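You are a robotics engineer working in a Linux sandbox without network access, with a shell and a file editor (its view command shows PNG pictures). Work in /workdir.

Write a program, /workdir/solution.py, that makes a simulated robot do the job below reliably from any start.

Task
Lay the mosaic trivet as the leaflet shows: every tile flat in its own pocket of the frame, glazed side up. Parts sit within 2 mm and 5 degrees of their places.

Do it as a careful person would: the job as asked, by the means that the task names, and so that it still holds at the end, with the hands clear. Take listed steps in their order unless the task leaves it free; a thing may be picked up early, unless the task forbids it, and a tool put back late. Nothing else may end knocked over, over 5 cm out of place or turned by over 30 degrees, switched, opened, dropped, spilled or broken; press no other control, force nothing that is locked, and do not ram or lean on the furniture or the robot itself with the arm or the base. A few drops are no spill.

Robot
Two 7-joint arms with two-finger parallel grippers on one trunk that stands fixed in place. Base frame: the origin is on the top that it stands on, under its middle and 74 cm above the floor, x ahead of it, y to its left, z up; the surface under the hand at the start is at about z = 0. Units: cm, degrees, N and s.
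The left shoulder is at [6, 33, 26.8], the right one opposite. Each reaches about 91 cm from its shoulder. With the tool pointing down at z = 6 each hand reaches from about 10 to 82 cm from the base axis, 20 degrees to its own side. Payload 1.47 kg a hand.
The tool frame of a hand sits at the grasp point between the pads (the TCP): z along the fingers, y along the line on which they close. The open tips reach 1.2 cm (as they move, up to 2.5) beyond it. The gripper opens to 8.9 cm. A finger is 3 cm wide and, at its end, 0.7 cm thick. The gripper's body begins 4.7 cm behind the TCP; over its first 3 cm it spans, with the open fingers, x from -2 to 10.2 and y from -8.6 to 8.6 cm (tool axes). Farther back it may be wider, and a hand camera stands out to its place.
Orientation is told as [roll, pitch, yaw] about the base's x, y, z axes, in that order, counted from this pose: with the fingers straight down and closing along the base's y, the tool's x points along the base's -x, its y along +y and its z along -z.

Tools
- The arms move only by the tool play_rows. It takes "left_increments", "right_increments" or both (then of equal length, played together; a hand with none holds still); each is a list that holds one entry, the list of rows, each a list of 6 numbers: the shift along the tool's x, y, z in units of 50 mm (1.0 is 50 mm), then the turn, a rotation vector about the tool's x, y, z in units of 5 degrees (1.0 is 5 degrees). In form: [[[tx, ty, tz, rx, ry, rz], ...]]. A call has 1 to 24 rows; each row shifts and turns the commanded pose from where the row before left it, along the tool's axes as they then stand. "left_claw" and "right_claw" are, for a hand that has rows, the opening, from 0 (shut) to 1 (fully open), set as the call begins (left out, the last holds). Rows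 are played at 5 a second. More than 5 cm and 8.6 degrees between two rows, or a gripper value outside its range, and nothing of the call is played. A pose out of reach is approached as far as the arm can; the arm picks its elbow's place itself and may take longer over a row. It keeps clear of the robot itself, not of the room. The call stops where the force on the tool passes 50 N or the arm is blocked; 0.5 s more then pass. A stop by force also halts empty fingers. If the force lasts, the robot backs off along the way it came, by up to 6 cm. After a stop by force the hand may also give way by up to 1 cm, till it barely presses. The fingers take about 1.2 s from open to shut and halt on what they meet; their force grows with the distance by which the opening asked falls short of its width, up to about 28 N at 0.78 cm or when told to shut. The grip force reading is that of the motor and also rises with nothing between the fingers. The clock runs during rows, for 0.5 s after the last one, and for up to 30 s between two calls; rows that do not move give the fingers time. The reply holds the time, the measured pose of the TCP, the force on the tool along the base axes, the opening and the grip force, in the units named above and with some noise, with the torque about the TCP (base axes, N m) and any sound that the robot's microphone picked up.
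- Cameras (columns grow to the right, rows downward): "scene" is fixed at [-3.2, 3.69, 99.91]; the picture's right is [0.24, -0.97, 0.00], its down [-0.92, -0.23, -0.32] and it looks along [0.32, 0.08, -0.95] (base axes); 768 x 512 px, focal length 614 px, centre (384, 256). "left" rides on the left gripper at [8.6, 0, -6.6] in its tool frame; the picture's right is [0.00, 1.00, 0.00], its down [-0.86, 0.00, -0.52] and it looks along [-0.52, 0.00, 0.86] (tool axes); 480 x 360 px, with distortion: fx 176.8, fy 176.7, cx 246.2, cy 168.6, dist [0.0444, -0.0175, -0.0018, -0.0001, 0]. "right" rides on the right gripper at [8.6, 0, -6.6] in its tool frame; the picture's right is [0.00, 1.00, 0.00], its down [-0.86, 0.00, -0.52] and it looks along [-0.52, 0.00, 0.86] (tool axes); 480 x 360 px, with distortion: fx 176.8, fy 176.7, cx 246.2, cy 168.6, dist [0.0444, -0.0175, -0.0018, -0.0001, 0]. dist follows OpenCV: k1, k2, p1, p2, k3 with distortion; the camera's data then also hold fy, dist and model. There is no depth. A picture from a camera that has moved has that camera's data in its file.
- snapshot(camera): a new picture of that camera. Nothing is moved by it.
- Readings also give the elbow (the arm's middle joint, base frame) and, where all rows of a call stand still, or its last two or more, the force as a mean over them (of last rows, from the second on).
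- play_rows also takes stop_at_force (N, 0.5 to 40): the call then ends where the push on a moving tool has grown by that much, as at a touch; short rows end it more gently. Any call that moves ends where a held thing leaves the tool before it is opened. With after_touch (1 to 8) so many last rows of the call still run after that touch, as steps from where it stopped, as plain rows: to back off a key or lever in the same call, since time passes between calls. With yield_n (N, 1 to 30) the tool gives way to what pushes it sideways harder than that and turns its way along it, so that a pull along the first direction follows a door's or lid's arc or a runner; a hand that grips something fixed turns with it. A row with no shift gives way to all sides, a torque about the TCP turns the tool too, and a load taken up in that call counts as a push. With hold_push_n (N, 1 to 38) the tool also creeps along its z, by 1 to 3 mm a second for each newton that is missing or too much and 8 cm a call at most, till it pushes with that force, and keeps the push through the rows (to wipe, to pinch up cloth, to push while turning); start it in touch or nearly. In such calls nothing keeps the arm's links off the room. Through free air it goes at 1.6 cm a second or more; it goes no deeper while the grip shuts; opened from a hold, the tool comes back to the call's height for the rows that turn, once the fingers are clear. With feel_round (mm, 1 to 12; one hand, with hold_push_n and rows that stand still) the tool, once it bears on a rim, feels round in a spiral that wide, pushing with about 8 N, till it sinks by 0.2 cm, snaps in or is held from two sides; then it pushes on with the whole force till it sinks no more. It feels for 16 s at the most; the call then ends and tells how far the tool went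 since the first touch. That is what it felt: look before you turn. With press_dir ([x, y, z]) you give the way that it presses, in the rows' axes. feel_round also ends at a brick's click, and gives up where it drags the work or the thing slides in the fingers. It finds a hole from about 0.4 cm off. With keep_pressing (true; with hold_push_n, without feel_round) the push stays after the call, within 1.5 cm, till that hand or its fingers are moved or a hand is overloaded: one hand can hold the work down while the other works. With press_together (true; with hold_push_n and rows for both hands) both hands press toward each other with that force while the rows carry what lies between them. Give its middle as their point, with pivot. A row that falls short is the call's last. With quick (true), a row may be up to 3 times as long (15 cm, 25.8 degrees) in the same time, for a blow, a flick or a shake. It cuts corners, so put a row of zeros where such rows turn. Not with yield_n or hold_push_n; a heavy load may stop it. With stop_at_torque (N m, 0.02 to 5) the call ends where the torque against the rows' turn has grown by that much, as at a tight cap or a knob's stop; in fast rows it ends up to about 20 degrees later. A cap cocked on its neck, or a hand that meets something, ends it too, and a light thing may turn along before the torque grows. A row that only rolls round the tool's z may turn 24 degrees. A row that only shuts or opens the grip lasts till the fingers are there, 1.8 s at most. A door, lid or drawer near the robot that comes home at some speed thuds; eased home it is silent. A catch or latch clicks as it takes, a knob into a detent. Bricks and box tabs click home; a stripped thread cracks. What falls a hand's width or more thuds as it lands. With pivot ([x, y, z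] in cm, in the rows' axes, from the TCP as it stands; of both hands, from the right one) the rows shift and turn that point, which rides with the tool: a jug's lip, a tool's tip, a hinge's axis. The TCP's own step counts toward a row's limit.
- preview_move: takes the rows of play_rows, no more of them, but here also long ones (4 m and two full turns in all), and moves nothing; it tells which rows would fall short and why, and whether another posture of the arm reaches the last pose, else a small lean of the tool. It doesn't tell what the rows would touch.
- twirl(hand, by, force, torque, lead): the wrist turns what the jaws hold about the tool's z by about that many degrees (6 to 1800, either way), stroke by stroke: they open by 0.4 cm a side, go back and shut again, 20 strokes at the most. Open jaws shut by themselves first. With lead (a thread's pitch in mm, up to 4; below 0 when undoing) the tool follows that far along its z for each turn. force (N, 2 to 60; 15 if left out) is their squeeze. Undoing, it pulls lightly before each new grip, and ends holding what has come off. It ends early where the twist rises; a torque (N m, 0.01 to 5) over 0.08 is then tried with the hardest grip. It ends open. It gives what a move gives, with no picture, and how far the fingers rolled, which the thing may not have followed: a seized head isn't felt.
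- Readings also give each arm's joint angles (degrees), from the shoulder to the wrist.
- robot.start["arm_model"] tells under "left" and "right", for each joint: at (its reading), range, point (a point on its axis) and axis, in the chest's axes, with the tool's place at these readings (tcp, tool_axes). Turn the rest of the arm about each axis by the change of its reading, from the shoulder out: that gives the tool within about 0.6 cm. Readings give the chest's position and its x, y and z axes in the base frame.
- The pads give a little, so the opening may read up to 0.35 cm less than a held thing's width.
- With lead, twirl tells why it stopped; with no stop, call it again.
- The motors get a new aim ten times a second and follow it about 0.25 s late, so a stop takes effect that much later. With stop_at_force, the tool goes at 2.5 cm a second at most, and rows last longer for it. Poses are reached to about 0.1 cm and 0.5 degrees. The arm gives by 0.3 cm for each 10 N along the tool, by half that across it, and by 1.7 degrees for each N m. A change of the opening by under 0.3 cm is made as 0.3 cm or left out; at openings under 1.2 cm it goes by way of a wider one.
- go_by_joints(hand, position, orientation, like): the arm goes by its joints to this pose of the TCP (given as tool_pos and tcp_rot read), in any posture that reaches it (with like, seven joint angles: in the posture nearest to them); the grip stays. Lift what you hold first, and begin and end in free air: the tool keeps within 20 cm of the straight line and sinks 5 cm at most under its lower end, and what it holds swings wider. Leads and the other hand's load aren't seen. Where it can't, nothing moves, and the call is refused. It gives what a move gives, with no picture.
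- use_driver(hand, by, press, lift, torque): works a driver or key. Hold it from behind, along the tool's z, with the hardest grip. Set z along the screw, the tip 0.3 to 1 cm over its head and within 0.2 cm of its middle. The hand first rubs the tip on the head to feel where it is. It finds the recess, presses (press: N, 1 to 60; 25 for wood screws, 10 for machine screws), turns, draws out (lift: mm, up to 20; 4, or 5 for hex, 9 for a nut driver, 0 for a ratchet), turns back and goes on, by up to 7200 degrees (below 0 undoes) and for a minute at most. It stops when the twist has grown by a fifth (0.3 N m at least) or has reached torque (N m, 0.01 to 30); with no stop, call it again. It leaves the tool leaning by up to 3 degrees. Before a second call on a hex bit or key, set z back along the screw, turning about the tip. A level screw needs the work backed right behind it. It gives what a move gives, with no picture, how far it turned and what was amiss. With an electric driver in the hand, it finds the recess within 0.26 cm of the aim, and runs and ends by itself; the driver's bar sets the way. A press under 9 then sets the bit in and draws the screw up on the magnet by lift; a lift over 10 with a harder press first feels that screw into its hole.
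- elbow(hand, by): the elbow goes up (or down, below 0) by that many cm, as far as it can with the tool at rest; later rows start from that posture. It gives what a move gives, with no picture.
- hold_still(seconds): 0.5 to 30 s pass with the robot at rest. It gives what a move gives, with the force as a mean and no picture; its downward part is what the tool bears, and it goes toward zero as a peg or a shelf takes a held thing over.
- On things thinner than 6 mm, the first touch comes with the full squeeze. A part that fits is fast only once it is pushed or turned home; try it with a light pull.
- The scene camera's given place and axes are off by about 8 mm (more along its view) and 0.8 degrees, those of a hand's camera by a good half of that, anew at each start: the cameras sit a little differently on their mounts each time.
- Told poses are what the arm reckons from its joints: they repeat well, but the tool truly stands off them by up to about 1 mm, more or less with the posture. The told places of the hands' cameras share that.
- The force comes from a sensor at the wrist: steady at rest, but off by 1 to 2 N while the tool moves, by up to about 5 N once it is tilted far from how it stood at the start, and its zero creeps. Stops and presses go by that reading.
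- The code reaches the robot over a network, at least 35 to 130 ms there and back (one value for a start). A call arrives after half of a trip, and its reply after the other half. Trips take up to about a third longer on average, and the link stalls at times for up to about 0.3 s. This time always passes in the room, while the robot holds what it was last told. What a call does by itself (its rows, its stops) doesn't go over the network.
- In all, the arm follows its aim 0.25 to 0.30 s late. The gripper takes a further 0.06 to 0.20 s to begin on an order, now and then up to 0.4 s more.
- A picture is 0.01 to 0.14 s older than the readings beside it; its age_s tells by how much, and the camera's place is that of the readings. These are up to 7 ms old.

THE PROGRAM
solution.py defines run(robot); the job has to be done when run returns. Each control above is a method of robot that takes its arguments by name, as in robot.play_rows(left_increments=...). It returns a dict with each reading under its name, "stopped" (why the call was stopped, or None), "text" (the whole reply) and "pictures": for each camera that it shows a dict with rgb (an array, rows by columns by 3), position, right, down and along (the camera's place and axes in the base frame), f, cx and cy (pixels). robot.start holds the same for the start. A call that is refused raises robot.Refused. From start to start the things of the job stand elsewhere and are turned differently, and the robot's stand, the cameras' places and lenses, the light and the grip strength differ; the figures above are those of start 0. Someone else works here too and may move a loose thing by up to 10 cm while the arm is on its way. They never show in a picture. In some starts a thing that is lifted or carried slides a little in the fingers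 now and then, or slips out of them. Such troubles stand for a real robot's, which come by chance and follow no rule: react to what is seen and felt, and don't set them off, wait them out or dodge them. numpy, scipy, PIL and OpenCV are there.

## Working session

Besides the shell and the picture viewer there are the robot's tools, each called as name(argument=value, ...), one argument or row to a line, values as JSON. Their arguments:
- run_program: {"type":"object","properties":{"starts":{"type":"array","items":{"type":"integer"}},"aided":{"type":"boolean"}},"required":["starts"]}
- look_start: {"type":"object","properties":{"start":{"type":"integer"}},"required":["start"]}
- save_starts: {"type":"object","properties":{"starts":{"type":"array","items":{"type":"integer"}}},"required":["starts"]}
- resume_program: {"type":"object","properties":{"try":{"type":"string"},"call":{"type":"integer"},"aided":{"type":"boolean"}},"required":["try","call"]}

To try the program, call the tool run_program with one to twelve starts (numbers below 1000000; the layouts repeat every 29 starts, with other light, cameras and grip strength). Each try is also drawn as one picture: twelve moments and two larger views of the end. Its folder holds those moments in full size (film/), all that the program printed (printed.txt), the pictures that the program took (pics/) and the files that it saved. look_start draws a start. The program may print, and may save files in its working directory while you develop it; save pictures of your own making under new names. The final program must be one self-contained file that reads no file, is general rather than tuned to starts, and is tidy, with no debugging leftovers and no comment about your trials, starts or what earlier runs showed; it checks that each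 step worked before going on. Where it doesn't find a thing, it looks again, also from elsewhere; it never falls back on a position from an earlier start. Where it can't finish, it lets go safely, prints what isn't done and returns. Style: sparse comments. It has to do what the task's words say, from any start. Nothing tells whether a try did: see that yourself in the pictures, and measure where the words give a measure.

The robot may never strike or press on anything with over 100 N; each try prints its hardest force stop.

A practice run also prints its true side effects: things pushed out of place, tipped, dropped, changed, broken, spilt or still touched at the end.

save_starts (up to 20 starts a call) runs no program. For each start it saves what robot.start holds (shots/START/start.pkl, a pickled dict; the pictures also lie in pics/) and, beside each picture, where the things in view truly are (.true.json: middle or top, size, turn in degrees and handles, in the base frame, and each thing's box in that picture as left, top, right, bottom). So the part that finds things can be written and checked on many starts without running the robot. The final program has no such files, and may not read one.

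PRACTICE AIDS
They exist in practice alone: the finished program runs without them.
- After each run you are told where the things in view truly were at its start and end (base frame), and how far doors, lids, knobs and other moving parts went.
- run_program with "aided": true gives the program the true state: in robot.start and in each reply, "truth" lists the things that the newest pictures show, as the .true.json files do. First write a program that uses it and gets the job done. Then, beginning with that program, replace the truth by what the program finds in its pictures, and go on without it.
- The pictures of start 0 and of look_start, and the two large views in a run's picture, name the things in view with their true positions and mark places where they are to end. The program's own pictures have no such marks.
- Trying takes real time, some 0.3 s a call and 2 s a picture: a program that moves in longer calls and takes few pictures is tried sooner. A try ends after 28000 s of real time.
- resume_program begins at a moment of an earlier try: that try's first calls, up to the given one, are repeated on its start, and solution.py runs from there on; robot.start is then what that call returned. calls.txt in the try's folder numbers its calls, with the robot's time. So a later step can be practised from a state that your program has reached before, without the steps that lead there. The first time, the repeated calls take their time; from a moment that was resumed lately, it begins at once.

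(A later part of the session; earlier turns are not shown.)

```bash
cd /workdir && ls dev && wc -l dev/p*.py solution.py && cat dev/p1.py
```

```text
b2.py
b2v.py
b3.py
b4.py
ba.pkl
ba.py
base.py
bench.py
c1.py
c2.py
c3.py
c4.py
calls.py
cases.py
cases_018_start12.pkl
cases_018_start14.pkl
cases_018_start18.pkl
cases_018_start2.pkl
cases_018_start21.pkl
cases_018_start28.pkl
cases_018_start3.pkl
cases_018_start4.pkl
cases_020_start18.pkl
cases_020_start3.pkl
cases_020_start36.pkl
cases_020_start37.pkl
cases_020_start38.pkl
cases_020_start39.pkl
cases_020_start4.pkl
cases_020_start41.pkl
cases_021_start42.pkl
cases_021_start43.pkl
cases_021_start44.pkl
cases_021_start45.pkl
cases_021_start46.pkl
cases_021_start47.pkl
cases_024_start12.pkl
cases_024_start18.pkl
cases_024_start2.pkl
cases_024_start28.pkl
cases_025_start43.pkl
cases_025_start45.pkl
cases_025_start46.pkl
cases_025_start47.pkl
cases_025_start48.pkl
cases_025_start49.pkl
d1.py
d2.py
d3.py
d4.py
d5.py
e1.py
ed.py
ev.sh
exp.py
fin.py
final_a.py
final_b.py
last.py
leaf.py
mk.sh
mont.py
nolog.py
off.py
p1.py
p2.py
p3.py
p4.py
pecks.py
rec.py
reg.py
s2.py
slips.py
survey.py
sv.py
tones.py
tones2.py
tones3.py
tones4.py
tones5.py
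tr.py
v0.py
warm.py
why.py
x1.py
x2.py
x3.py
x4.py
x5.py
x6.py
x7.py
x8.py
   389 dev/p1.py
   211 dev/p2.py
   164 dev/p3.py
   673 dev/p4.py
    11 dev/pecks.py
  1409 solution.py
  2857 total
"""Lay the mosaic trivet as its leaflet shows: small tiles first, then oblong, then large."""
from collections import Counter
from contextlib import suppress
from dataclasses import dataclass
from functools import cached_property
from itertools import cycle, product

import cv2
import numpy as np
from scipy import ndimage
from scipy.spatial.transform import Rotation

# Sizes of the kit and of the gripper. Lengths are in cm and angles in degrees throughout.
CELLS, PITCH, JOINT, THICK = 6, 2.6, 0.2, 1.0
OUTER, INNER, HANDLE_WIDTH = 9.4, 7.85, 4.4
RIM_HEIGHT, POCKET_DEPTH, RIB_HEIGHT = 2.1, 0.6, 0.4
LAID_HEIGHT = RIM_HEIGHT - POCKET_DEPTH + THICK
TRAY_FLOOR, TRAY_RIM = 0.4, 1.2
SIZES = {(1, 1): 'small', (2, 1): 'oblong', (2, 2): 'large'}
SHADES = ('black', 'grey', 'white')
GLAZE_LIGHT, BACK_COLOUR = dict(zip(SHADES, (50, 140, 215))), (185, 170, 136)
WHITE_FROM = ([0, 100, 160, 200, 240], [1, 138, 203, 238, 250])
CARD_WIDTH, CARD_HEIGHT, CARD_LEAN = 42.0, 30.6, 30.0
PLAN_UP, PLAN_RIGHT, PLAN_SCALE = 6.33, 13.38, 0.4745
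TIP_REACH = ([0.0, 1.3, 2.4, 3.1, 4.0, 5.0, 6.0, 8.9], [2.42, 2.5, 2.5, 2.47, 2.39, 2.26, 2.08, 1.2])
FULL_OPEN = 8.9

TRAVEL = 6.8
DOWN = np.diag([-1.0, 1.0, -1.0, 1.0])
SIDES = np.array([[1.0, 0, 0], [0, 1, 0], [-1, 0, 0], [0, -1, 0]])


class Setback(Exception):
    """A step did not work out."""


class Stopped(Setback):
    """The robot ended a move early."""


class FellShort(Setback):
    """An arm did not get where it was sent."""


class OutOfReach(Setback):
    """No arm may go to a place."""


class Slip(Setback):
    """The held tile has left the fingers."""


# ---------------------------------------------------------------- geometry

def pose(x=0.0, y=0.0, z=0.0, yaw=0.0):
    c, s = np.cos(np.radians(yaw)), np.sin(np.radians(yaw))
    return np.array([[c, -s, 0, x], [s, c, 0, y], [0, 0, 1, z], [0, 0, 0, 1.0]])


def twist(v):
    """The pose given by a shift v[:3] and a rotation vector v[3:]."""
    T = pose(*v[:3])
    T[:3, :3] = cv2.Rodrigues(np.radians(np.asarray(v[3:], float)))[0]
    return T


def tipped(roll=0.0, pitch=0.0):
    return twist([0, 0, 0, roll, pitch, 0])


def untwist(T):
    return np.r_[T[:3, 3], Rotation.from_matrix(T[:3, :3]).as_rotvec(degrees=True)]


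def between(A, B):
    return np.linalg.inv(A) @ B


def apply(T, points):
    return np.asarray(points, float) @ T[:3, :3].T + T[:3, 3]


def yaw_of(T):
    return np.degrees(np.arctan2(T[1, 0], T[0, 0]))


def tilt_of(T):
    return np.degrees(np.arccos(min(1.0, T[2, 2])))


def level(T, z):
    return pose(T[0, 3], T[1, 3], z, yaw_of(T))


def apart(A, B):
    return np.linalg.norm(A[:2, 3] - B[:2, 3])


def wrap(angle, period=360):
    return (angle + period / 2) % period - period / 2


def unit(v):
    return v / (np.linalg.norm(v, axis=-1, keepdims=True) + 1e-9)


def grid(xs, ys, zs=(0.0,)):
    return np.stack(np.meshgrid(xs, ys, zs, indexing='ij'), -1).reshape(-1, 3)


def span(half, step):
    return np.arange(-round(half / step), round(half / step) + 1) * step


def tip_reach(opening):
    return np.interp(opening, *TIP_REACH)


def half_of(cells):
    return (np.array(cells) * PITCH - JOINT) / 2


def inside(points, T, half):
    return (abs((points - T[:3, 3])[..., :2] @ T[:2, :2]) < half).all(-1)


def face_of(cells, T):
    return apply(T, grid(span(0.6, 0.3), span(0.6, 0.3)) * [*cells, 0])


def solve(misses, spread, start=None, soft=0.5):
    """Robust least squares of pixel misses; spread is each unknown's likely size."""
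    spread = np.asarray(spread, float)
    x = np.zeros(len(spread)) if start is None else start.copy()
    prior = (0.4 / spread) ** 2
    for _ in range(3):
        r = misses(x)
        J = np.stack([misses(x + d) - r for d in np.eye(len(x)) * 1e-4], 1) * 1e4
        step = np.zeros(len(x))
        for scale in (8, 4, 2, 1, 1):
            w = 1 / (1 + ((r + J @ step) / (soft * scale)) ** 2)
            step = -np.linalg.solve(J.T @ (J * w[:, None]) + np.diag(prior), J.T @ (w * r) + prior * x)
        x = x + step
    return x


# ---------------------------------------------------------------- pictures

def cast_of(rgb):
    """The hue that colourless things have in a picture."""
    tone = np.log(rgb[(rgb.min(2) > 50) & (rgb.max(2) < 235)])
    chroma, cast = tone - tone.mean(1, keepdims=True), np.zeros(3)
    for within in (0.25, 0.18, 0.12, 0.08):
        cast = np.median(np.vstack([cast, chroma[np.linalg.norm(chroma - cast, axis=1) < within]]), 0)
    return np.exp(cast)


def colourless(colour):
    return colour.max() + 12 < 1.45 * (colour.min() + 12)


class View:
    """A white-balanced picture with its camera; `seen` is false where the hand hides the room."""

    def __init__(self, rgb, lens, hand, mount, opening):
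        self.rgb, self.lens, self.hand, self.opening = np.float32(rgb), lens, hand, opening
        self.camera = hand @ mount
        self.seen = np.zeros(rgb.shape[:2], np.float32)
        self.seen[4:-4, 4:-4] = 1

    @cached_property
    def woody(self):
        """Above zero where wood shows, below zero where something else does."""
        red, _, blue = cv2.split(self.rgb)
        return (np.clip((red - blue) / (red + blue + 20) * 8 - 0.4, 0, 1) - 0.4) * self.seen

    def pixels(self, points, camera=None):
        camera = self.camera if camera is None else camera
        p = self.lens
        local = (points - camera[:3, 3]) @ camera[:3, :3]
        depth = np.maximum(local[..., 2], 0.3)
        x, y = local[..., 0] / depth, local[..., 1] / depth
        k1, k2, p1, p2, k3 = p.get('dist', [0] * 5)
        r = np.minimum(x * x + y * y, 3.5)
        gain = 1 + r * (k1 + r * (k2 + r * k3))
        u = x * gain + 2 * p1 * x * y + p2 * (r + 2 * x * x)
        v = y * gain + 2 * p2 * x * y + p1 * (r + 2 * y * y)
        return np.stack([p['f'] * u + p['cx'], p.get('fy', p['f']) * v + p['cy']], -1) - 0.5

    def hide(self, points):
        hull = cv2.convexHull(self.pixels(points).clip(-3000, 3000).astype(np.int32))
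        cv2.fillConvexPoly(self.seen, hull, 0)

    def shows(self, points):
        return sample(self.seen, self.pixels(points)) > 0.99

    def colours(self, points):
        return sample(self.rgb, self.pixels(points))

    def across(self, points, along, outward, reach):
        """Cuts across an edge: pixels, normals, offsets, and the colours with their slopes there."""
        uv = self.pixels(points)
        tangent = unit(self.pixels(points + 0.01 * along) - uv)
        normal = tangent[:, ::-1] * [-1, 1]
        normal *= np.sign(((self.pixels(points + 0.01 * outward) - uv) * normal).sum(1))[:, None]
        s = span(reach + 3, 0.25)
        cuts = uv[:, None] + s[:, None] * normal[:, None]
        colour = np.mean([sample(self.rgb, cuts + k * tangent[:, None], cv2.INTER_CUBIC) for k in span(2, 1)], 0)
        slope = 4 * ndimage.gaussian_filter1d(colour, 3, axis=1, order=1)
        return uv, normal, s[12:-12], colour, slope[:, 12:-12]


def sample(image, uv, how=cv2.INTER_LINEAR):
    flat = uv.reshape(-1, uv.shape[-2], 2).astype(np.float32)
    return cv2.remap(image, flat, None, how).reshape(uv.shape[:-1] + image.shape[2:])


@dataclass
class Edges:
    """Points of a model, and where one picture shows the edges through them."""
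    view: View
    points: np.ndarray
    uv: np.ndarray
    normal: np.ndarray

    @classmethod
    def at_peaks(cls, view, points, uv, normal, s, strength, least, trust=1.0, masked=True):
        peaks = strength * (strength == ndimage.maximum_filter1d(strength, 3, axis=1))
        k = (peaks * trust).argmax(1).clip(1, len(s) - 2)
        a, b, c = (strength[np.arange(len(k)), k + i] for i in (-1, 0, 1))
        offset = s[k] + 0.125 * (a - c) / np.minimum(a - 2 * b + c, -1e-6)
        good = (b > least) & (b >= a) & (b >= c) & (sample(view.seen, uv) > 0.99 if masked else True)
        return cls(view, points[good], (uv + offset[:, None] * normal)[good], normal[good])

    def misses(self, T, camera=None):
        return ((self.view.pixels(apply(T, self.points), camera) - self.uv) * self.normal).sum(1)


# ---------------------------------------------------------------- frame and leaflet
# A frame's pose lies in the middle of its rim's top, with x toward the handle.

def search_frame(view, planes, reach_x, reach_y):
    """The best match of a wooden rim with a handle on any of these planes: (score, pose)."""
    step = 0.4
    x, y = np.meshgrid(span(12.8, step), span(12.8, step), indexing='ij')
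    ring = np.maximum(abs(x), abs(y))
    tab = (np.minimum(abs(x), abs(y)) < 1.8) & (ring > OUTER) & (ring < 11.8)
    wood = (ring > INNER) & (ring < OUTER) | tab & (x > OUTER)
    around = ((ring > OUTER) & (ring < 11) | tab) & ~wood
    template = (wood / wood.sum() - around / around.sum()).astype(np.float32)
    xs, ys = span(reach_x + 12.8, step), span(reach_y + 12.8, step)
    points = grid(xs, ys).reshape(len(xs), len(ys), 3)
    best = (-1.0, None)
    for plane in planes:
        scores = cv2.matchTemplate(sample(view.woody, view.pixels(apply(plane, points))), template, cv2.TM_CCORR)
        if scores.max() > best[0]:
            i, j = np.array(np.unravel_index(scores.argmax(), scores.shape)) + len(x) // 2
            best = (float(scores.max()), plane @ pose(xs[i], ys[j]))
    return best


def spot_frame(view, near, reach):
    """The score and the rough pose of the frame, which may be off by quarter turns."""
    return search_frame(view, [level(near, RIM_HEIGHT) @ pose(yaw=yaw) for yaw in span(45, 3)], reach, reach)


def toward_handle(views, T):
    """A closely fitted pose of the frame, turned by quarters to where the views show its handle."""
    tab = grid(OUTER + np.array([0.6, 0.9, 1.2]), (-1.5, -1, 1, 1.5))
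    return max((T @ pose(yaw=turn) for turn in range(0, 360, 90)),
               key=lambda P: sum(sample(view.woody, view.pixels(apply(P, tab))).sum() for view in views))


def rim_edges(view, T, reach):
    outward = np.repeat(SIDES, 40, 0)
    along = np.cross([0, 0, 1], outward)
    points = outward * OUTER + along * np.tile(np.linspace(-8.6, 8.6, 40), 4)[:, None]
    bare = (outward[:, 0] < 1) | (abs(points[:, 1]) > 3.6)
    points, along, outward = points[bare], along[bare] @ T[:3, :3].T, outward[bare] @ T[:3, :3].T
    uv, normal, s, _, slope = view.across(apply(T, points), along, outward, reach)
    return Edges.at_peaks(view, points, uv, normal, s, slope[..., 2] - slope[..., 0], 5)


def fit_rim(view, guess, spread, reaches=(8, 3, 2)):
    """The frame's pose near a guess, or None if the picture does not bear it out."""
    x = np.zeros(6)
    for reach in reaches:
        edges = rim_edges(view, guess @ twist(x), reach)
        x = solve(lambda d: edges.misses(guess @ twist(d)), spread, x, reach / 6)
    T = guess @ twist(x)
    hits = edges.points[abs(edges.misses(T)) < 0.7]
    per_side = (hits @ SIDES.T > OUTER - 0.1).sum(0)
    return T if len(hits) >= 25 and min(per_side[::2].sum(), per_side[1::2].sum()) >= 4 else None


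def sight_frame(view, guess):
    """The frame's pose as it appears to a camera whose own place is only roughly known, or None."""
    score, T = search_frame(view, [guess @ pose(z=z, yaw=yaw) for z in span(3, 0.5) for yaw in span(2, 2)], 6, 6)
    return fit_rim(view, T, [1, 1, 1, 1, 1, 3], (12, 6, 3, 2)) if score > 0.15 else None


def finger_edges(view, reach):
    inward = np.repeat(SIDES[1::2], 8, 0)
    points = grid(np.tile(np.linspace(-0.8, 0.8, 8), 2), (0,), (-tip_reach(view.opening),)) - inward * view.opening / 2
    turn = view.hand[:3, :3]
    uv, normal, s, _, slope = view.across(apply(view.hand, points), turn[:, 0], inward @ turn.T, reach)
    return Edges.at_peaks(view, points, uv, normal, s, slope[..., 0], 5, masked=False)


def fit_mount(views, frames, mount):
    """How a camera sits on its hand and where the frame is, from the frame's pose as each view shows it."""
    rims = [rim_edges(view, T, 2) for view, T in zip(views, frames)]
    frame, fingers = level(frames[0], RIM_HEIGHT), []

    def misses(x):
        M, T, shifts = mount @ twist(x[:6]), frame @ pose(x[6], x[7], 0, x[8]), x[10:].reshape(-1, 6)
        return np.concatenate([e.misses(T @ twist(d), e.view.hand @ M) for e, d in zip(rims, shifts)]
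                              + [e.misses(np.eye(4), M) + x[9] for e in fingers])

    for _ in range(2):
        x = solve(misses, [0.6] * 3 + [0.3] * 3 + [2, 2, 4, 1] + ([0.04] * 3 + [0.07] * 3) * len(views))
        print('fit', x[:10], abs(x[10:].reshape(-1, 6)).max(0), np.mean(abs(misses(x)) < 0.7), [len(e.points) for e in fingers])
        if abs(x[10:].reshape(-1, 6)[:, :3]).max() > 0.2 or np.mean(abs(misses(x)) < 0.7) < 0.8:
            raise Setback('the views of the frame disagree')
        true_mount, true_frame = mount @ twist(x[:6]), frame @ pose(x[6], x[7], 0, x[8])
        for view in views:
            view.camera = view.hand @ true_mount
        rims = [rim_edges(view, true_frame, 2) for view in views]
        fingers = [finger_edges(view, 4) for view in views]
    return true_mount, true_frame


@dataclass(eq=False)
class Pocket:
    """Its pose is that of the laid tile's top within the frame, with x along the longer side."""
    cells: tuple
    pose: np.ndarray
    shade: str = ''
    filled: bool = False

    def takes(self, tile):
        return (self.cells, self.shade) == (tile.cells, tile.shade)


def read_pockets(views, frame):
    """Join the cells of the frame's grid that no rib parts."""
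    joined = np.zeros((2 * CELLS - 1,) * 2, bool)
    joined[::2, ::2] = True
    for i, j in np.argwhere(np.indices(joined.shape).sum(0) % 2):
        x, y = (np.array([i, j]) - CELLS + 1) * PITCH / 2
        rib = frame @ pose(x, y, RIB_HEIGHT - POCKET_DEPTH, 0 if i % 2 else 90)
        points = apply(rib, grid(span(0.5, 0.05), span(0.8, 0.1))).reshape(21, 17, 3)
        pale = [(v.colours(points) @ [-0.3, 0, 1]).mean(1) for v in views if v.shows(points).all()]
        if not pale:
            raise Setback('part of the frame is hidden')
        joined[i, j] = np.median([p[6:15].max() - max(p[0], p[-1]) for p in pale]) < 6
    pockets = []
    for box in ndimage.find_objects(ndimage.label(joined)[0]):
        cells = [(s.stop - s.start + 1) // 2 for s in box]
        x, y = [(s.start + s.stop + 1 - 2 * CELLS) * PITCH / 4 for s in box]
        place = pose(x, y, THICK - POCKET_DEPTH, 90 * (cells[1] > cells[0]))
        pockets.append(Pocket((max(cells), min(cells)), place))
    if any(p.cells not in SIZES for p in pockets) or sum(np.prod(p.cells) for p in pockets) != CELLS ** 2:
        raise Setback('the pockets are not clear')
    return pockets


# The leaflet's pose lies in the middle of its foot, with x away from the reader.
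CARD_FACE = tipped(pitch=CARD_LEAN - 90)
CARD_PLAN = CARD_FACE @ pose(PLAN_UP, -PLAN_RIGHT) @ np.diag([PLAN_SCALE] * 3 + [1])


def read_leaflet(view, near, pockets):
    """Give each pocket the shade that the drawing from above has; returns the leaflet's pose."""
    feet = [near @ pose(yaw=yaw) @ pose(x) for yaw in span(30, 5) for x in span(13, 0.65)]
    score, plan = search_frame(view, [foot @ CARD_PLAN for foot in feet], 0.8, 44)
    plan = fit_rim(view, plan, [2, 2, 2, 5, 1, 3], (4, 2, 2)) if score > 0.35 else None
    if plan is None:
        raise Setback('the leaflet is not in sight')
    patches = [face_of(p.cells, plan @ level(p.pose, 0)) for p in pockets]
    light = np.array([view.colours(patch).mean(1) for patch in patches])
    light = (light - light.mean(1).min()) / np.ptp(light.mean(1))
    if light.std(1).max() > 0.08 or not all(view.shows(patch).all() for patch in patches):
        raise Setback('the leaflet does not match the pockets')
    for pocket, value in zip(pockets, light.mean(1)):
        pocket.shade = 'white' if value > 0.65 else 'grey' if value > 0.16 else 'black'
    return level(plan @ np.linalg.inv(CARD_PLAN), 0)
```

```bash
cd /workdir && cat dev/reg.py dev/mk.sh dev/fin.py dev/off.py dev/ed.py
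```

```text
from off import *
import off
off.print=lambda *a:None
def rebuilt(vs,edit,mount=None,casts=None):
    out=[]; casts=[] if casts is None else casts
    for v in vs:
        class A: pass
        a=A(); a.side=v.side; a.hand=v.hand; a.mount=v.mount0 if mount is None else mount; a.opening=v.opening; a.calibrated=mount is not None; a.casts=casts
        class R:
            def snapshot(s,camera): return {'pictures':{v.side:{**v.lens,'rgb':edit(np.float32(v.lens['rgb']))}}}
        a.robot=R(); out.append(Arm.look(a))
    return out
rng=np.random.default_rng(0)
def editor(gain,rb,blur,noise):
    def f(im):
        if blur: im=cv2.GaussianBlur(im,(0,0),blur)
        return (im*gain*np.array([rb**.5,1,rb**-.5])+rng.normal(size=im.shape)*noise).clip(0,255).round()
    return f
if __name__=='__main__':
  for run in sys.argv[1:]:
    views,mounts,log=load(run,75,raw=True)
    L=[v for v in views if v.side=='left']; first=L[0]
    starts=[i for i,v in enumerate(L) if abs(v.hand[2,3]-15)<.4]; i=starts[-1] if mounts else starts[0]; first=L[i-1]
    cal=[L[i]]
    for v in L[i+1:]:
        if abs(v.hand[2,3]-8)>.4: break
        cal.append(v)
    leaf=[v for v in L if abs(v.hand[2,3]-17)<.4][:1]; sur=[v for v in L if abs(v.hand[2,3]-20)<.4][:1]
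    base=np.percentile(first.lens['rgb'][...,1],75); print(run,base)
    for name,ed in (('as is',(1,1,0,0)),('bright',(235/base,1.0,0,1)),('bright cold',(235/base,.85,0,1)),('bright warm',(235/base,1.18,0,1)),('dim',(85/base,1,0,2)),('dim blur',(90/base,.85,.8,2))):
        e=editor(*ed); casts=[]; line=f'   {name}:'
        try:
            v,=rebuilt([first],e,None,casts); s,T=spot_frame(v,pose(36,14),24); T=sight_frame(v,T); T=toward_handle([v],T)
            line+=' %.2f z%.1f y%d tr%d'%(s,T[2,3],yaw_of(T),len(spot_trays(v,level(T,1.2))))
            vs=rebuilt(cal,e,None,casts); g=spot_frame(vs[0],T,14)[1]; fr=[sight_frame(v,g) for v in vs]
            vs=[v for v,F in zip(vs,fr) if F is not None]; fr=[F for F in fr if F is not None]; line+=' %d/%d'%(len(vs),len(cal))
            M,F=fit_mount(vs,fr,first.mount0); F=toward_handle(vs,F); line+=f' {M[:3,3].round(2)} {untwist(F)[[0,1,5]].round(2)}'
            P=read_pockets(vs,F); line+=f' P{len(P)}'
            for v in rebuilt(leaf,e,M,casts):
                read_leaflet(v,pose(F[0,3]+17.5,F[1,3]),P); line+=' '+''.join(p.shade[0] for p in P)
            for v in rebuilt(sur,e,M,casts):
                pl=v.hand@pose(3); line+=' tr%d '%len(spot_trays(v,level(pl,1.2)))+' '.join(sorted(t.shade[0]+str(sum(t.cells))+'!'*int(shows_back(v,t)) for t in spot_tiles(v,level(pl,1.4),16)))
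        except (Setback,TypeError) as x: line+=f' FAIL {x}'
        print(line,flush=True)
cd /workdir; cat dev/p1.py dev/p2.py dev/p3.py dev/p4.py dev/${1:-x2}.py dev/rec.py > solution.py; python -m py_compile solution.py; python -m pyflakes solution.py 2>/dev/null
import re
t=''.join(open(f'/workdir/dev/p{i}.py').read().rstrip('\n')+'\n\n\n' for i in (1,2,3,4)).rstrip('\n')+'\n'
out=[]
for l in t.split('\n'):
    s=l.strip()
    if s.startswith("print('") or s.startswith('LOG.append') or 'FAULT(' in s or 'shade_of.tone' in s: continue
    out.append(l)
open('/workdir/solution.py','w').write('\n'.join(out))
print(len(out),[ (i+1,len(l)) for i,l in enumerate(out) if len(l)>120])
import pickle, glob, json, sys, os, cv2, numpy as np
sys.path.insert(0,'/workdir/dev')
from mont import mont
np.set_printoptions(suppress=True, linewidth=200, precision=3, legacy='1.25')
exec(open('/workdir/dev/p1.py').read()+open('/workdir/dev/p2.py').read()+open('/workdir/dev/p3.py').read())
def load(run,upto=9999,only=None,raw=False):
    """list of views (with .hand .opening .side .call .truth .file), mounts, log"""
    start, log = pickle.load(open(f'/workdir/runs/{run}/log.pkl','rb'))
    files=sorted([f for f in glob.glob(f'/workdir/runs/{run}/pics/*.png') if '/000_' not in f], key=lambda f:int(os.path.basename(f).split('_')[0]))
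    mounts={e[1]:e[2] for e in log if e[0]=='mount'}
    views=[]; last=start; k=0; n=0; casts={'left':[],'right':[]}
    for name,kw,r in log:
        if not isinstance(kw,dict): continue
        n+=1
        if not isinstance(r,dict): continue
        if 'left_tool_pos' in r: last=r
        if name=='snapshot':
            side=kw['camera']; f=files[k]; k+=1
            if side=='scene': continue
            class Rb:
                def snapshot(s,camera): return {'pictures':{side:{**r['pictures'][side],'rgb':cv2.imread(f)[...,::-1]}}}
            Rb.start=start
            if n>upto: break
            if only and n not in only and len(casts[side])>9: continue
            a=Arm(Rb(),side); a.read(last); a.casts=casts[side]; m0=a.mount
            if side in mounts and not raw: a.mount=mounts[side][0]; a.calibrated=True
            v=a.look(); v.hand=a.hand; v.opening=a.opening; v.side=side; v.call=n; v.truth=r.get('truth'); v.file=f; v.mount0=m0
            views.append(v)
    return views,mounts,log
def crop(v,T,half=70,k=4,gamma=0.6,cells=None,edges=None):
    c=v.pixels(T[:3,3]); M=np.array([[k,0,k*(half-c[0])],[0,k,k*(half*.75-c[1])]])
    im=255*(v.rgb[...,::-1]/255)**gamma; im[...,2]+=25*(1-v.seen)
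    im=cv2.warpAffine(im.clip(0,255).astype(np.uint8),M,(2*half*k,int(1.5*half*k)),flags=cv2.INTER_CUBIC)
    P=lambda uv: tuple(int(x*16) for x in M@[*uv,1])
    if cells:
        for p in v.pixels(corners_of(cells,T)): cv2.circle(im,P(p),24,(0,255,255),-1,cv2.LINE_AA,4)
    if edges is not None:
        for p in edges.uv: cv2.circle(im,P(p),20,(0,0,255),-1,cv2.LINE_AA,4)
    return im
class F:
    def __init__(s,n): s.p=f'/workdir/dev/{n}.py'; s.t=open(s.p).read()
    def __enter__(s): return s
    def __exit__(s,e,*a):
        if e is None: open(s.p,'w').write(s.t)
    def rep(s,a,b,n=1):
        assert s.t.count(a)>=1 and (n==0 or s.t.count(a)==n),(s.t.count(a),a)
        s.t=s.t.replace(a,b)
    def cut(s,a,b,new):
        i=s.t.index(a); j=s.t.index(b,i+1) if b else len(s.t)
        s.t=s.t[:i]+new+s.t[j:]
```

```bash
cd /workdir && cat dev/p2.py dev/p3.py
```

```text
# ---------------------------------------------------------------- tiles

@dataclass(eq=False)
class Tile:
    """Its pose lies in the middle of its glazed side, with x along the longer edge."""
    cells: tuple
    pose: np.ndarray
    shade: str = ''

    def skew_to(self, T):
        return wrap(yaw_of(T) - yaw_of(self.pose), 180 if self.cells == (2, 1) else 90)

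    def upper_face(self):
        """The pose of whichever face is on top, and the tile's half sizes along that pose's axes."""
        middle = self.pose @ pose(z=-THICK / 2)
        turns = [tipped(roll) for roll in range(0, 360, 90)] + [tipped(pitch=90), tipped(pitch=-90)]
        turn = max(turns, key=lambda R: (middle @ R)[2, 2] * (1 + 0.7 * abs(R[2, 2])))
        half = abs([*half_of(self.cells), THICK / 2] @ turn[:3, :3])
        return middle @ turn @ pose(z=half[2]), half


def border_of(cells, count, share):
    """Points along the middle share of each edge of a tile's top, and their outward directions."""
    outward = np.repeat(SIDES, count, 0)
    along = np.cross([0, 0, 1], outward) * np.tile(np.linspace(-share, share, count), 4)[:, None]
    return (outward + along) * [*half_of(cells), 0], outward


def shade_of(view, cells, T):
    """Judge a tile's brightness against the ground round it, which shares its shadows."""
    border, outward = border_of(cells, 5, 1)
    ground = np.percentile(view.colours(apply(T, border + outward - [0, 0, THICK])).max(1), 65)
    tone = np.median(view.colours(face_of(cells, T)).mean(1)) / np.interp(ground, *WHITE_FROM)
    shade_of.tone = tone
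    return SHADES[np.digitize(tone, (0.45, 1))]


def corners_of(cells, T, margin=0.0):
    x, y = half_of(cells) + margin
    return apply(T, grid((-x, x), (-y, y), (0, -THICK)))


def spot_tiles(view, plane, reach):
    """Plain, colourless rectangles of a tile's size on a level plane, the clearest first."""
    step, found = 0.13, []
    xs = span(reach + 3, step)
    points = grid(xs, xs).reshape(len(xs), len(xs), 3)
    tone = np.log(cv2.GaussianBlur(view.rgb, (0, 0), 0.6) + 12)
    for yaw in range(0, 90, 6):
        uv = view.pixels(apply(plane @ pose(yaw=yaw), points))
        flat, seen = sample(tone, uv), sample(view.seen, uv)
        slopes = np.gradient(flat, step, axis=(0, 1))
        for cells in ((1, 1), (2, 1), (1, 2), (2, 2)):
            n = (half_of(cells) / step).round().astype(int)
            sides, rough = [], 0
            for axis, slope in enumerate(slopes):
                strip = cv2.blur(slope, ((7, 1), (1, 7))[axis])
                strip = np.sqrt(cv2.transform(strip * strip, np.ones((1, 3))))
                rough = np.maximum(rough, cv2.dilate(strip, np.ones(2 * n - 9)))
                strip = cv2.dilate(strip, np.ones(((3, 1), (1, 3))[axis]))
                strip = cv2.erode(strip, np.ones(((1, 2 * n[1] - 9), (2 * n[0] - 9, 1))[axis]))
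                sides += [np.roll(strip, shift, axis) for shift in (-n[axis], n[axis])]
            score = np.prod(sides, 0) ** 0.125 * np.min(sides, 0) ** 0.5 / (rough + 0.35)
            score *= cv2.erode(seen, np.ones(2 * n + 1), borderValue=0)
            for i, j in np.argwhere((score > 0.8) & (score == cv2.dilate(score, np.ones((9, 9))))):
                colour = np.exp(flat[i - 4:i + 5, j - 4:j + 5].mean((0, 1))) - 12
                if np.hypot(xs[i], xs[j]) < reach and colourless(colour):
                    T = plane @ pose(yaw=yaw) @ pose(xs[i], xs[j], 0, 90 * (cells == (1, 2)))
                    found.append((score[i, j], Tile((max(cells), min(cells)), T)))
    tiles = []
    for score, tile in sorted(found, key=lambda item: -item[0]):
        if all(apart(tile.pose, t.pose) > 0.8 * (half_of(t.cells) + half_of(tile.cells))[1] for t in tiles):
            tile.shade = shade_of(view, tile.cells, tile.pose)
            tiles.append(tile)
            tile.score, tile.tone = score, shade_of.tone
    return tiles


def tile_edges(view, cells, T, reach):
    """The edges of the top, and the lower edges of those sides that show as a clear band."""
    top, outward = border_of(cells, 12, 0.72)
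    along = np.cross([0, 0, 1], outward)
    ray = between(T, view.camera)[:3, 3] - top
    band = view.lens['f'] * THICK * (ray * outward).sum(1) / (ray * ray).sum(1)
    use = np.r_[(band < 0.5) | (band > 2.5), band > 2.5]
    points = np.r_[top, top - [0, 0, THICK]][use]
    own = view.colours(apply(T, np.r_[top - 0.5 * outward, top - [0, 0, 0.55]][use]))[:, None]
    along, outward = (np.r_[d, d][use] @ T[:3, :3].T for d in (along, outward))
    uv, normal, s, colour, slope = view.across(apply(T, points), along, outward, reach)
    # Unlike a shadow's edge, a tile's edge changes the hue and borders on the tile's own colour.
    slope = slope - 0.55 * slope.mean(2, keepdims=True)
    stray = np.linalg.norm(colour[:, 1:-23] - own, axis=2) / (6 + 0.15 * np.linalg.norm(own, axis=2))
    return Edges.at_peaks(view, points, uv, normal, s, np.linalg.norm(slope, axis=2), 1.2, 1 / (1 + stray ** 4))


def fit_tile(views, cells, guess, spread, reaches=(7, 3, 1.5)):
    """A tile's pose near a guess, and the share of its edges that the pictures bear out."""
    x = np.zeros(7)
    for reach in reaches:
        edges = [tile_edges(view, cells, guess @ twist(x[:6]), reach) for view in views]

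        def misses(d):
            return np.concatenate([e.misses(guess @ twist(d[:6])) for e in edges]) + d[6]

        x = solve(misses, [*spread, 0.1], x, reach / 5)
    return guess @ twist(x[:6]), np.sum(abs(misses(x)) < 1) / (48 * len(views))


def shows_back(view, tile):
    """The bare back is warmer in hue than any glaze."""
    red, _, blue = np.median(view.colours(face_of(tile.cells, tile.pose)), 0) + 40
    return red > 1.185 * blue


class StraySearch:
    """Finds a tile that rests on the known things, any way up. A guess is a shift and three angles."""

    def __init__(self, views, tile, reach, relief, doubted):
        self.half, self.reach = np.float32([*half_of(tile.cells), THICK / 2]), reach
        self.origin, self.glaze_way = level(tile.pose, 0)[:3, 3], tile.pose[:2, 2]
        self.doubted = np.reshape(doubted, (-1, 1, 2)) - self.origin[:2]
        self.paints = np.full((2, 1, 3, 1, 3), np.sqrt(GLAZE_LIGHT[tile.shade]), np.float32)
        self.paints[1, :, 2] = np.sqrt(BACK_COLOUR)
        xs = span(reach + 7, 0.1)
        floor = grid(xs, xs).reshape(len(xs), -1, 3).swapaxes(0, 1) + self.origin
        self.ground = np.float32(relief(floor.reshape(-1, 3)).reshape(len(xs), -1))
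        self.sights = [(np.float32(v.camera[:3, 3] - self.origin), np.sqrt(v.colours(floor) + 4)) for v in views]

    def pixels(self, points):
        return (points[..., :2] + self.reach + 7) * 10

    def placed(self, guesses):
        """The tile's axes and its middle for each guess."""
        axes = np.float32(Rotation.from_euler('xyz', guesses[:, 3:], degrees=True).inv().as_matrix())
        skin = np.float32(grid(span(0.9, 0.45), span(0.9, 0.45), (-1, 1)) * self.half) @ axes
        below = sample(self.ground, self.pixels(skin + guesses[:, None, :3]))
        return axes, np.float32(guesses[:, :3] + np.outer((below - skin[..., 2]).max(1), [0, 0, 1]))[:, None]

    def probes(self, margin):
        """For a view from one corner: points on either side of the edges, then five on each face."""
        rim = self.half * [np.roll((t, *signs), axis) for axis in (0, 1)
                           for signs in ((1, -1), (-1, 1), (1, 1)) for t in (-0.6, 0, 0.6)]
        nudge = margin * np.repeat([(0, 1, -1), (1, 0, -1)], 9, 0)
        inner = np.maximum(self.half - margin - 0.1, 0.2)
        faces = [np.where(np.arange(3) == axis, self.half, np.roll((0, u, v), axis) * inner)
                 for axis in range(3) for u, v in ((0, 0), (-1, -1), (-1, 1), (1, -1), (1, 1))]
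        return np.float32(np.r_[rim - nudge, rim + nudge, faces])

    def rate(self, guesses, probes):
        """How well outline and colours fit: one row for the guesses as they are, one for them turned over."""
        axes, middles = self.placed(guesses)
        scores = []
        for eye, image in self.sights:
            ray = (eye - middles) @ axes.swapaxes(1, 2)
            points = probes * np.sign(ray) @ axes + middles - eye
            tones = sample(image, self.pixels(eye - points * eye[2] / points[..., 2:])) + 0.01
            step = np.linalg.norm(tones[:, :18] - tones[:, 18:36], axis=2)
            edges = (step / (step + 1)).reshape(-1, 2, 3, 3).mean(3)
            outline = edges[..., :2].prod((1, 2)) ** 0.25 + 0.3 * edges.mean((1, 2))
            faces = tones[:, 36:].reshape(-1, 3, 5, 3)
            area = np.maximum(abs(ray[:, 0]) / self.half - 1, 1e-3)
            area /= area.sum(1, keepdims=True)
            lit = 0.72 + 0.28 * np.maximum(np.sign(ray[:, 0]) * axes[..., 2], 0)
            ratio = np.log(faces / self.paints / lit[..., None, None])
            rough = np.linalg.norm(faces - faces.mean(2, keepdims=True), axis=3)
            tint = np.maximum(np.ptp(ratio, axis=4) * faces[..., 1] - 0.5, 0)
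            light = np.maximum(abs((area * ratio.mean((3, 4))).sum(2)) - 0.25, 0)
            fits = outline - (area * (0.22 * rough + 0.3 * tint).mean(3)).sum(2) - 0.8 * light
            scores.append(np.where(ray[:, 0, 2] > 0, fits, fits[::-1]))
        standing = np.minimum(abs(axes[..., 2]) @ self.half / self.half[1], 1.1)
        doubts = (np.linalg.norm(self.doubted - guesses[:, :2], axis=2) < 2).sum(0)
        distance = np.hypot(guesses[:, 0], guesses[:, 1])
        return np.mean(scores, 0) - 0.15 * standing - guesses[:, 2] ** 2 - 0.08 * (doubts + distance / self.reach)

    def best(self):
        """The likeliest pose and its score."""
        random, count = np.random.default_rng(0), 5000 * self.reach ** 2
        guesses = random.uniform(-1, 1, (count, 6)) * [self.reach, self.reach, 0, 1, 1, 90]
        guesses[:, 3:5] *= random.choice([(0, 0), (20, 20), (50, 25), (100, 10), (10, 100)], count)
        probes = self.probes(0.45)
        scores = np.concatenate([self.rate(part, probes).max(0) for part in np.split(guesses, count // 1000)])
        for keep, margin in ((400, 0.35), (150, 0.25), (50, 0.2), (20, 0.15), (10, 0.15), (5, 0.15)):
            broods = guesses[np.argsort(-scores)[:keep], None] + margin * (
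                random.normal(size=(keep, 150, 6)) * np.linspace(0, 1, 150)[:, None] * [1, 1, 1, 25, 25, 25])
            probes = self.probes(margin)
            rates = np.array([self.rate(brood, probes).max(0) for brood in broods])
            guesses, scores = broods[np.arange(keep), rates.argmax(1)], rates.max(1)
        guess = guesses[[scores.argmax()]]
        (axes,), ((middle,),) = self.placed(guess)
        T = pose(*middle + self.origin)
        T[:3, :3] = axes.T
        (as_is,), (turned,) = self.rate(guess, probes)
        as_is += 0.2 * T[:2, 2] @ self.glaze_way
        return T @ tipped(180 * (turned > as_is)) @ pose(z=THICK / 2), scores.max()


def spot_trays(view, plane):
    """Large blue or green squares: (pose of the rim's top, half size)."""
    step = 0.3
    xs, ys = span(30, step), span(60, step)
    uv = view.pixels(apply(plane, grid(xs, ys).reshape(len(xs), len(ys), 3)))
    red, green, blue = cv2.split(sample(view.rgb * view.seen[..., None], uv) + 5)
    mask = (blue > 1.6 * red) | (green > 0.6 * (red + blue))
    trays = []
    for outline in cv2.findContours(ndimage.binary_opening(mask).T.astype(np.uint8), cv2.RETR_EXTERNAL, 1)[0]:
        (i, j), size, yaw = cv2.minAreaRect(outline)
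        if cv2.contourArea(outline) * step ** 2 > 400 and np.ptp(size) * step < 0.8:
            trays.append((plane @ pose(xs[0] + i * step, ys[0] + j * step, 0, yaw), np.mean(size) * step / 2))
    return trays


# ---------------------------------------------------------------- arms
# A hand's pose lies at the TCP, with z up the fingers and x away from its camera.

BEAR = 0.1


class Arm:
    """With its wrist flipped over, an arm works close to its own base; otherwise it reaches far."""

    def __init__(self, robot, side):
        self.robot, self.side = robot, side
        model = robot.start['arm_model'][side]
        self.base = np.array(model['point'][0][:2])
        self.sense = round(model['axis'][0][2])
        self.calibrated = self.parked = self.stuck = False
        self.rise = self.held_width = 0.0
        self.flipped, self.casts = None, []
        self.read(robot.start)
        self.aim = self.hand
        picture = robot.start['pictures'][side]
        camera = pose(*picture['position'])
        camera[:3, :3] = np.array([picture[axis] for axis in ('right', 'down', 'along')]).T
        self.mount = between(self.hand, camera)

    def read(self, reply):
        self.hand = pose(*reply[self.side + '_tool_pos'])
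        self.hand[:3, :3] = Rotation.from_euler('xyz', reply[self.side + '_tcp_rot'], degrees=True).as_matrix()
        self.opening = reply[self.side + '_opening']
        self.push = reply[self.side + '_wrist_force'][2]
        self.elbow = np.array(reply[self.side + '_elbow'])
        self.joints = reply[self.side + '_joint angles']
        self.touched = 'a touch in row' in reply['text']
        return reply

    def polar(self, T):
        d = T[:2, 3] - self.base
        return np.hypot(*d), np.degrees(np.arctan2(d[1], d[0]))

    def wrist_turn(self, T, flipped):
        return wrap(yaw_of(T) - self.polar(T)[1] - (0 if flipped else 180))

    @staticmethod
    def range_at(z, flipped):
        near, far = (16.3, 54) if flipped else (22.5, 71.5)
        return np.interp(z, (12, 17), (near, 25.5)), far - 0.45 * max(0, z - 7)

    def reaches(self, T, flipped):
        near, far = self.range_at(T[2, 3], flipped)
        return near < self.polar(T)[0] < far and abs(self.wrist_turn(T, flipped)) < 150

    def cramped(self):
        """Whether the posture has drifted so far that a joint may soon be at its end."""
        low, high = (-30, 135) if self.flipped else (-105, 105)
        return self.stuck or abs(self.joints[0]) > 150 or not low < self.joints[2] < high

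    def way(self, start, goal, step):
        """Poses from start to goal that go round the arm's base and keep the wrist within its range."""
        ends = np.array([[*T[:3, 3], self.wrist_turn(T, self.flipped),
                          min(8, self.polar(T)[0] - self.range_at(T[2, 3], self.flipped)[0]),
                          *untwist(between(level(T, T[2, 3]), T))] for T in (start, goal)])

        def at(t):
            x, y, z, turn, spare, *lean = [1 - t, t] @ ends
            radius, bearing = self.polar(pose(x, y))
            radius = max(radius, self.range_at(z, self.flipped)[0] + spare)
            return pose(*self.base, z, bearing) @ pose(radius, 0, 0, turn + 180 * (not self.flipped)) @ twist(lean)

        pace = np.array([untwist(between(at(t), at(t + 0.01))) * 100 for t in np.linspace(0, 0.99, 12)])
        count = int((np.linalg.norm(pace.reshape(-1, 2, 3), axis=2) / [step, 7.5]).max()) + 1
        return [at((k + 1) / count) for k in range(count)]

    def play(self, path, opening=None, **options):
        """Play poses as rows."""
        self.parked = False
        if opening is not None:
            options[self.side + '_claw'] = float(opening / FULL_OPEN)
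        for first in range(0, len(path), 24):
            part = [self.aim] + path[first:first + 24]
            rows = [(untwist(DOWN @ between(a, b) @ DOWN) / 5).round(6).tolist() for a, b in zip(part, part[1:])]
            reply = self.read(self.robot.play_rows(**{self.side + '_increments': [rows]}, **options))
            self.aim = self.hand if reply['stopped'] else part[-1]
            if self.held_width and (self.opening < self.held_width - 0.8 or 'left the tool' in reply['text']):
                self.held_width = 0.0
                raise Slip('the tile slipped out of the fingers')
            if reply['stopped']:
                raise Stopped(reply['stopped'])

    def move(self, *goals, opening=None, step=4.0, rest=1, **options):
        """Go through free air. The commanded pose is never told, so the readings keep it in step."""
        path = [self.aim]
        for goal in goals:
            path += self.way(path[-1], goal, step)
        self.play(path[1:] + path[-1:] * rest, opening, **options)
        miss = untwist(between(self.aim, self.hand))
        worst = max(np.linalg.norm(miss[:3]), np.linalg.norm(miss[3:]) / 4)
        self.aim = self.aim @ twist(miss * (1 if worst > 0.3 else 0.6))
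        if worst > 0.8:
            self.stuck = True
            raise FellShort(f'the {self.side} arm fell short')

    def grip(self, opening):
        self.play([self.aim] * 5, opening)

    def lift(self, z, **options):
        self.move(level(self.aim, max(z, self.aim[2, 3])), step=1.5, **options)

    def touch(self, goal, force=1.5):
        """Creep toward a pose and bear lightly on whatever is met; returns whether something was."""
        start, push = self.aim, self.push
        way = between(start, goal)[:3, 3]
        length = np.linalg.norm(way)
        steps = np.r_[np.linspace(0, length - BEAR, int(min(22, length / 0.06 + 2)))[1:], length, length]
        with suppress(Stopped):
            self.play([start @ pose(*unit(way) * s) for s in steps], stop_at_force=force, after_touch=2)
            if not self.touched and self.push < push + force:
                return False
        self.aim = start @ pose(*unit(way) * (between(start, self.hand)[:3, 3] @ unit(way) + BEAR))
        return True

    def tips(self):
        return self.hand[2, 3] - tip_reach(self.opening)

    def eye_over(self, T):
        """The hand's pose at travelling height that has its camera above a place."""
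        return level(T, TRAVEL) @ pose(*-self.mount[:2, 3])

    def look(self):
        picture = self.robot.snapshot(camera=self.side)['pictures'][self.side]
        rgb = np.float32(picture['rgb'])
        self.casts.append(cast_of(rgb))
        view = View(rgb / np.median(self.casts, 0), picture, self.hand, self.mount, self.opening)
        gap, tip = self.opening / 2, -tip_reach(self.opening)
        margin = 0.15 if self.calibrated else 0.7
        outline = [(gap - margin, tip - margin), (gap + 0.9 + margin, tip - margin), (gap - margin, 6),
                   (gap + 2.6 + margin, tip + 4.5), (gap + 4 + margin, 6)]
        for side in (-1, 1):
            view.hide(apply(self.hand, [(x, side * y, z) for x in (-1.6, 1.6) for y, z in outline]))
        view.hide(apply(self.hand, grid((-2.5, 2), span(9, 1), (3.8, 6))))
        return view

    def park(self, flipped=None):
        """Wait off to the side, where there is room to change the posture."""
        heading = -50 * self.sense
        out = pose(*self.base, 30, heading) @ pose(42)
        if not self.parked:
            bearing = self.polar(self.aim)[1]
            slant = {None: yaw_of(self.aim) - bearing, True: 0, False: heading}[self.flipped]
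            arc = [pose(*self.base, 30, b) @ pose(42, 0, 0, slant) for b in np.linspace(bearing, heading, 4)]
            with suppress(FellShort):
                self.move(level(self.aim, max(self.aim[2, 3], 12)), *arc)
        if flipped is not None:
            like = [-50, 10, 0, 100, 170, -70, 0] if flipped else [-50, -15, 0, 125, 0, 70, -130]
            self.read(self.robot.go_by_joints(hand=self.side, position=out[:3, 3].tolist(), like=like,
                                              orientation=[0, 0, heading if flipped else 2 * heading]))
            self.aim, self.flipped, self.stuck = self.hand, flipped, False
        self.parked = True

    def raise_elbow(self):
        sideways = between(pose(*self.base, 0, self.polar(self.hand)[1]), pose(*self.elbow))[1, 3]
        if abs(sideways) > 14:
            self.read(self.robot.elbow(hand=self.side, by=10))
            self.aim = self.hand
```

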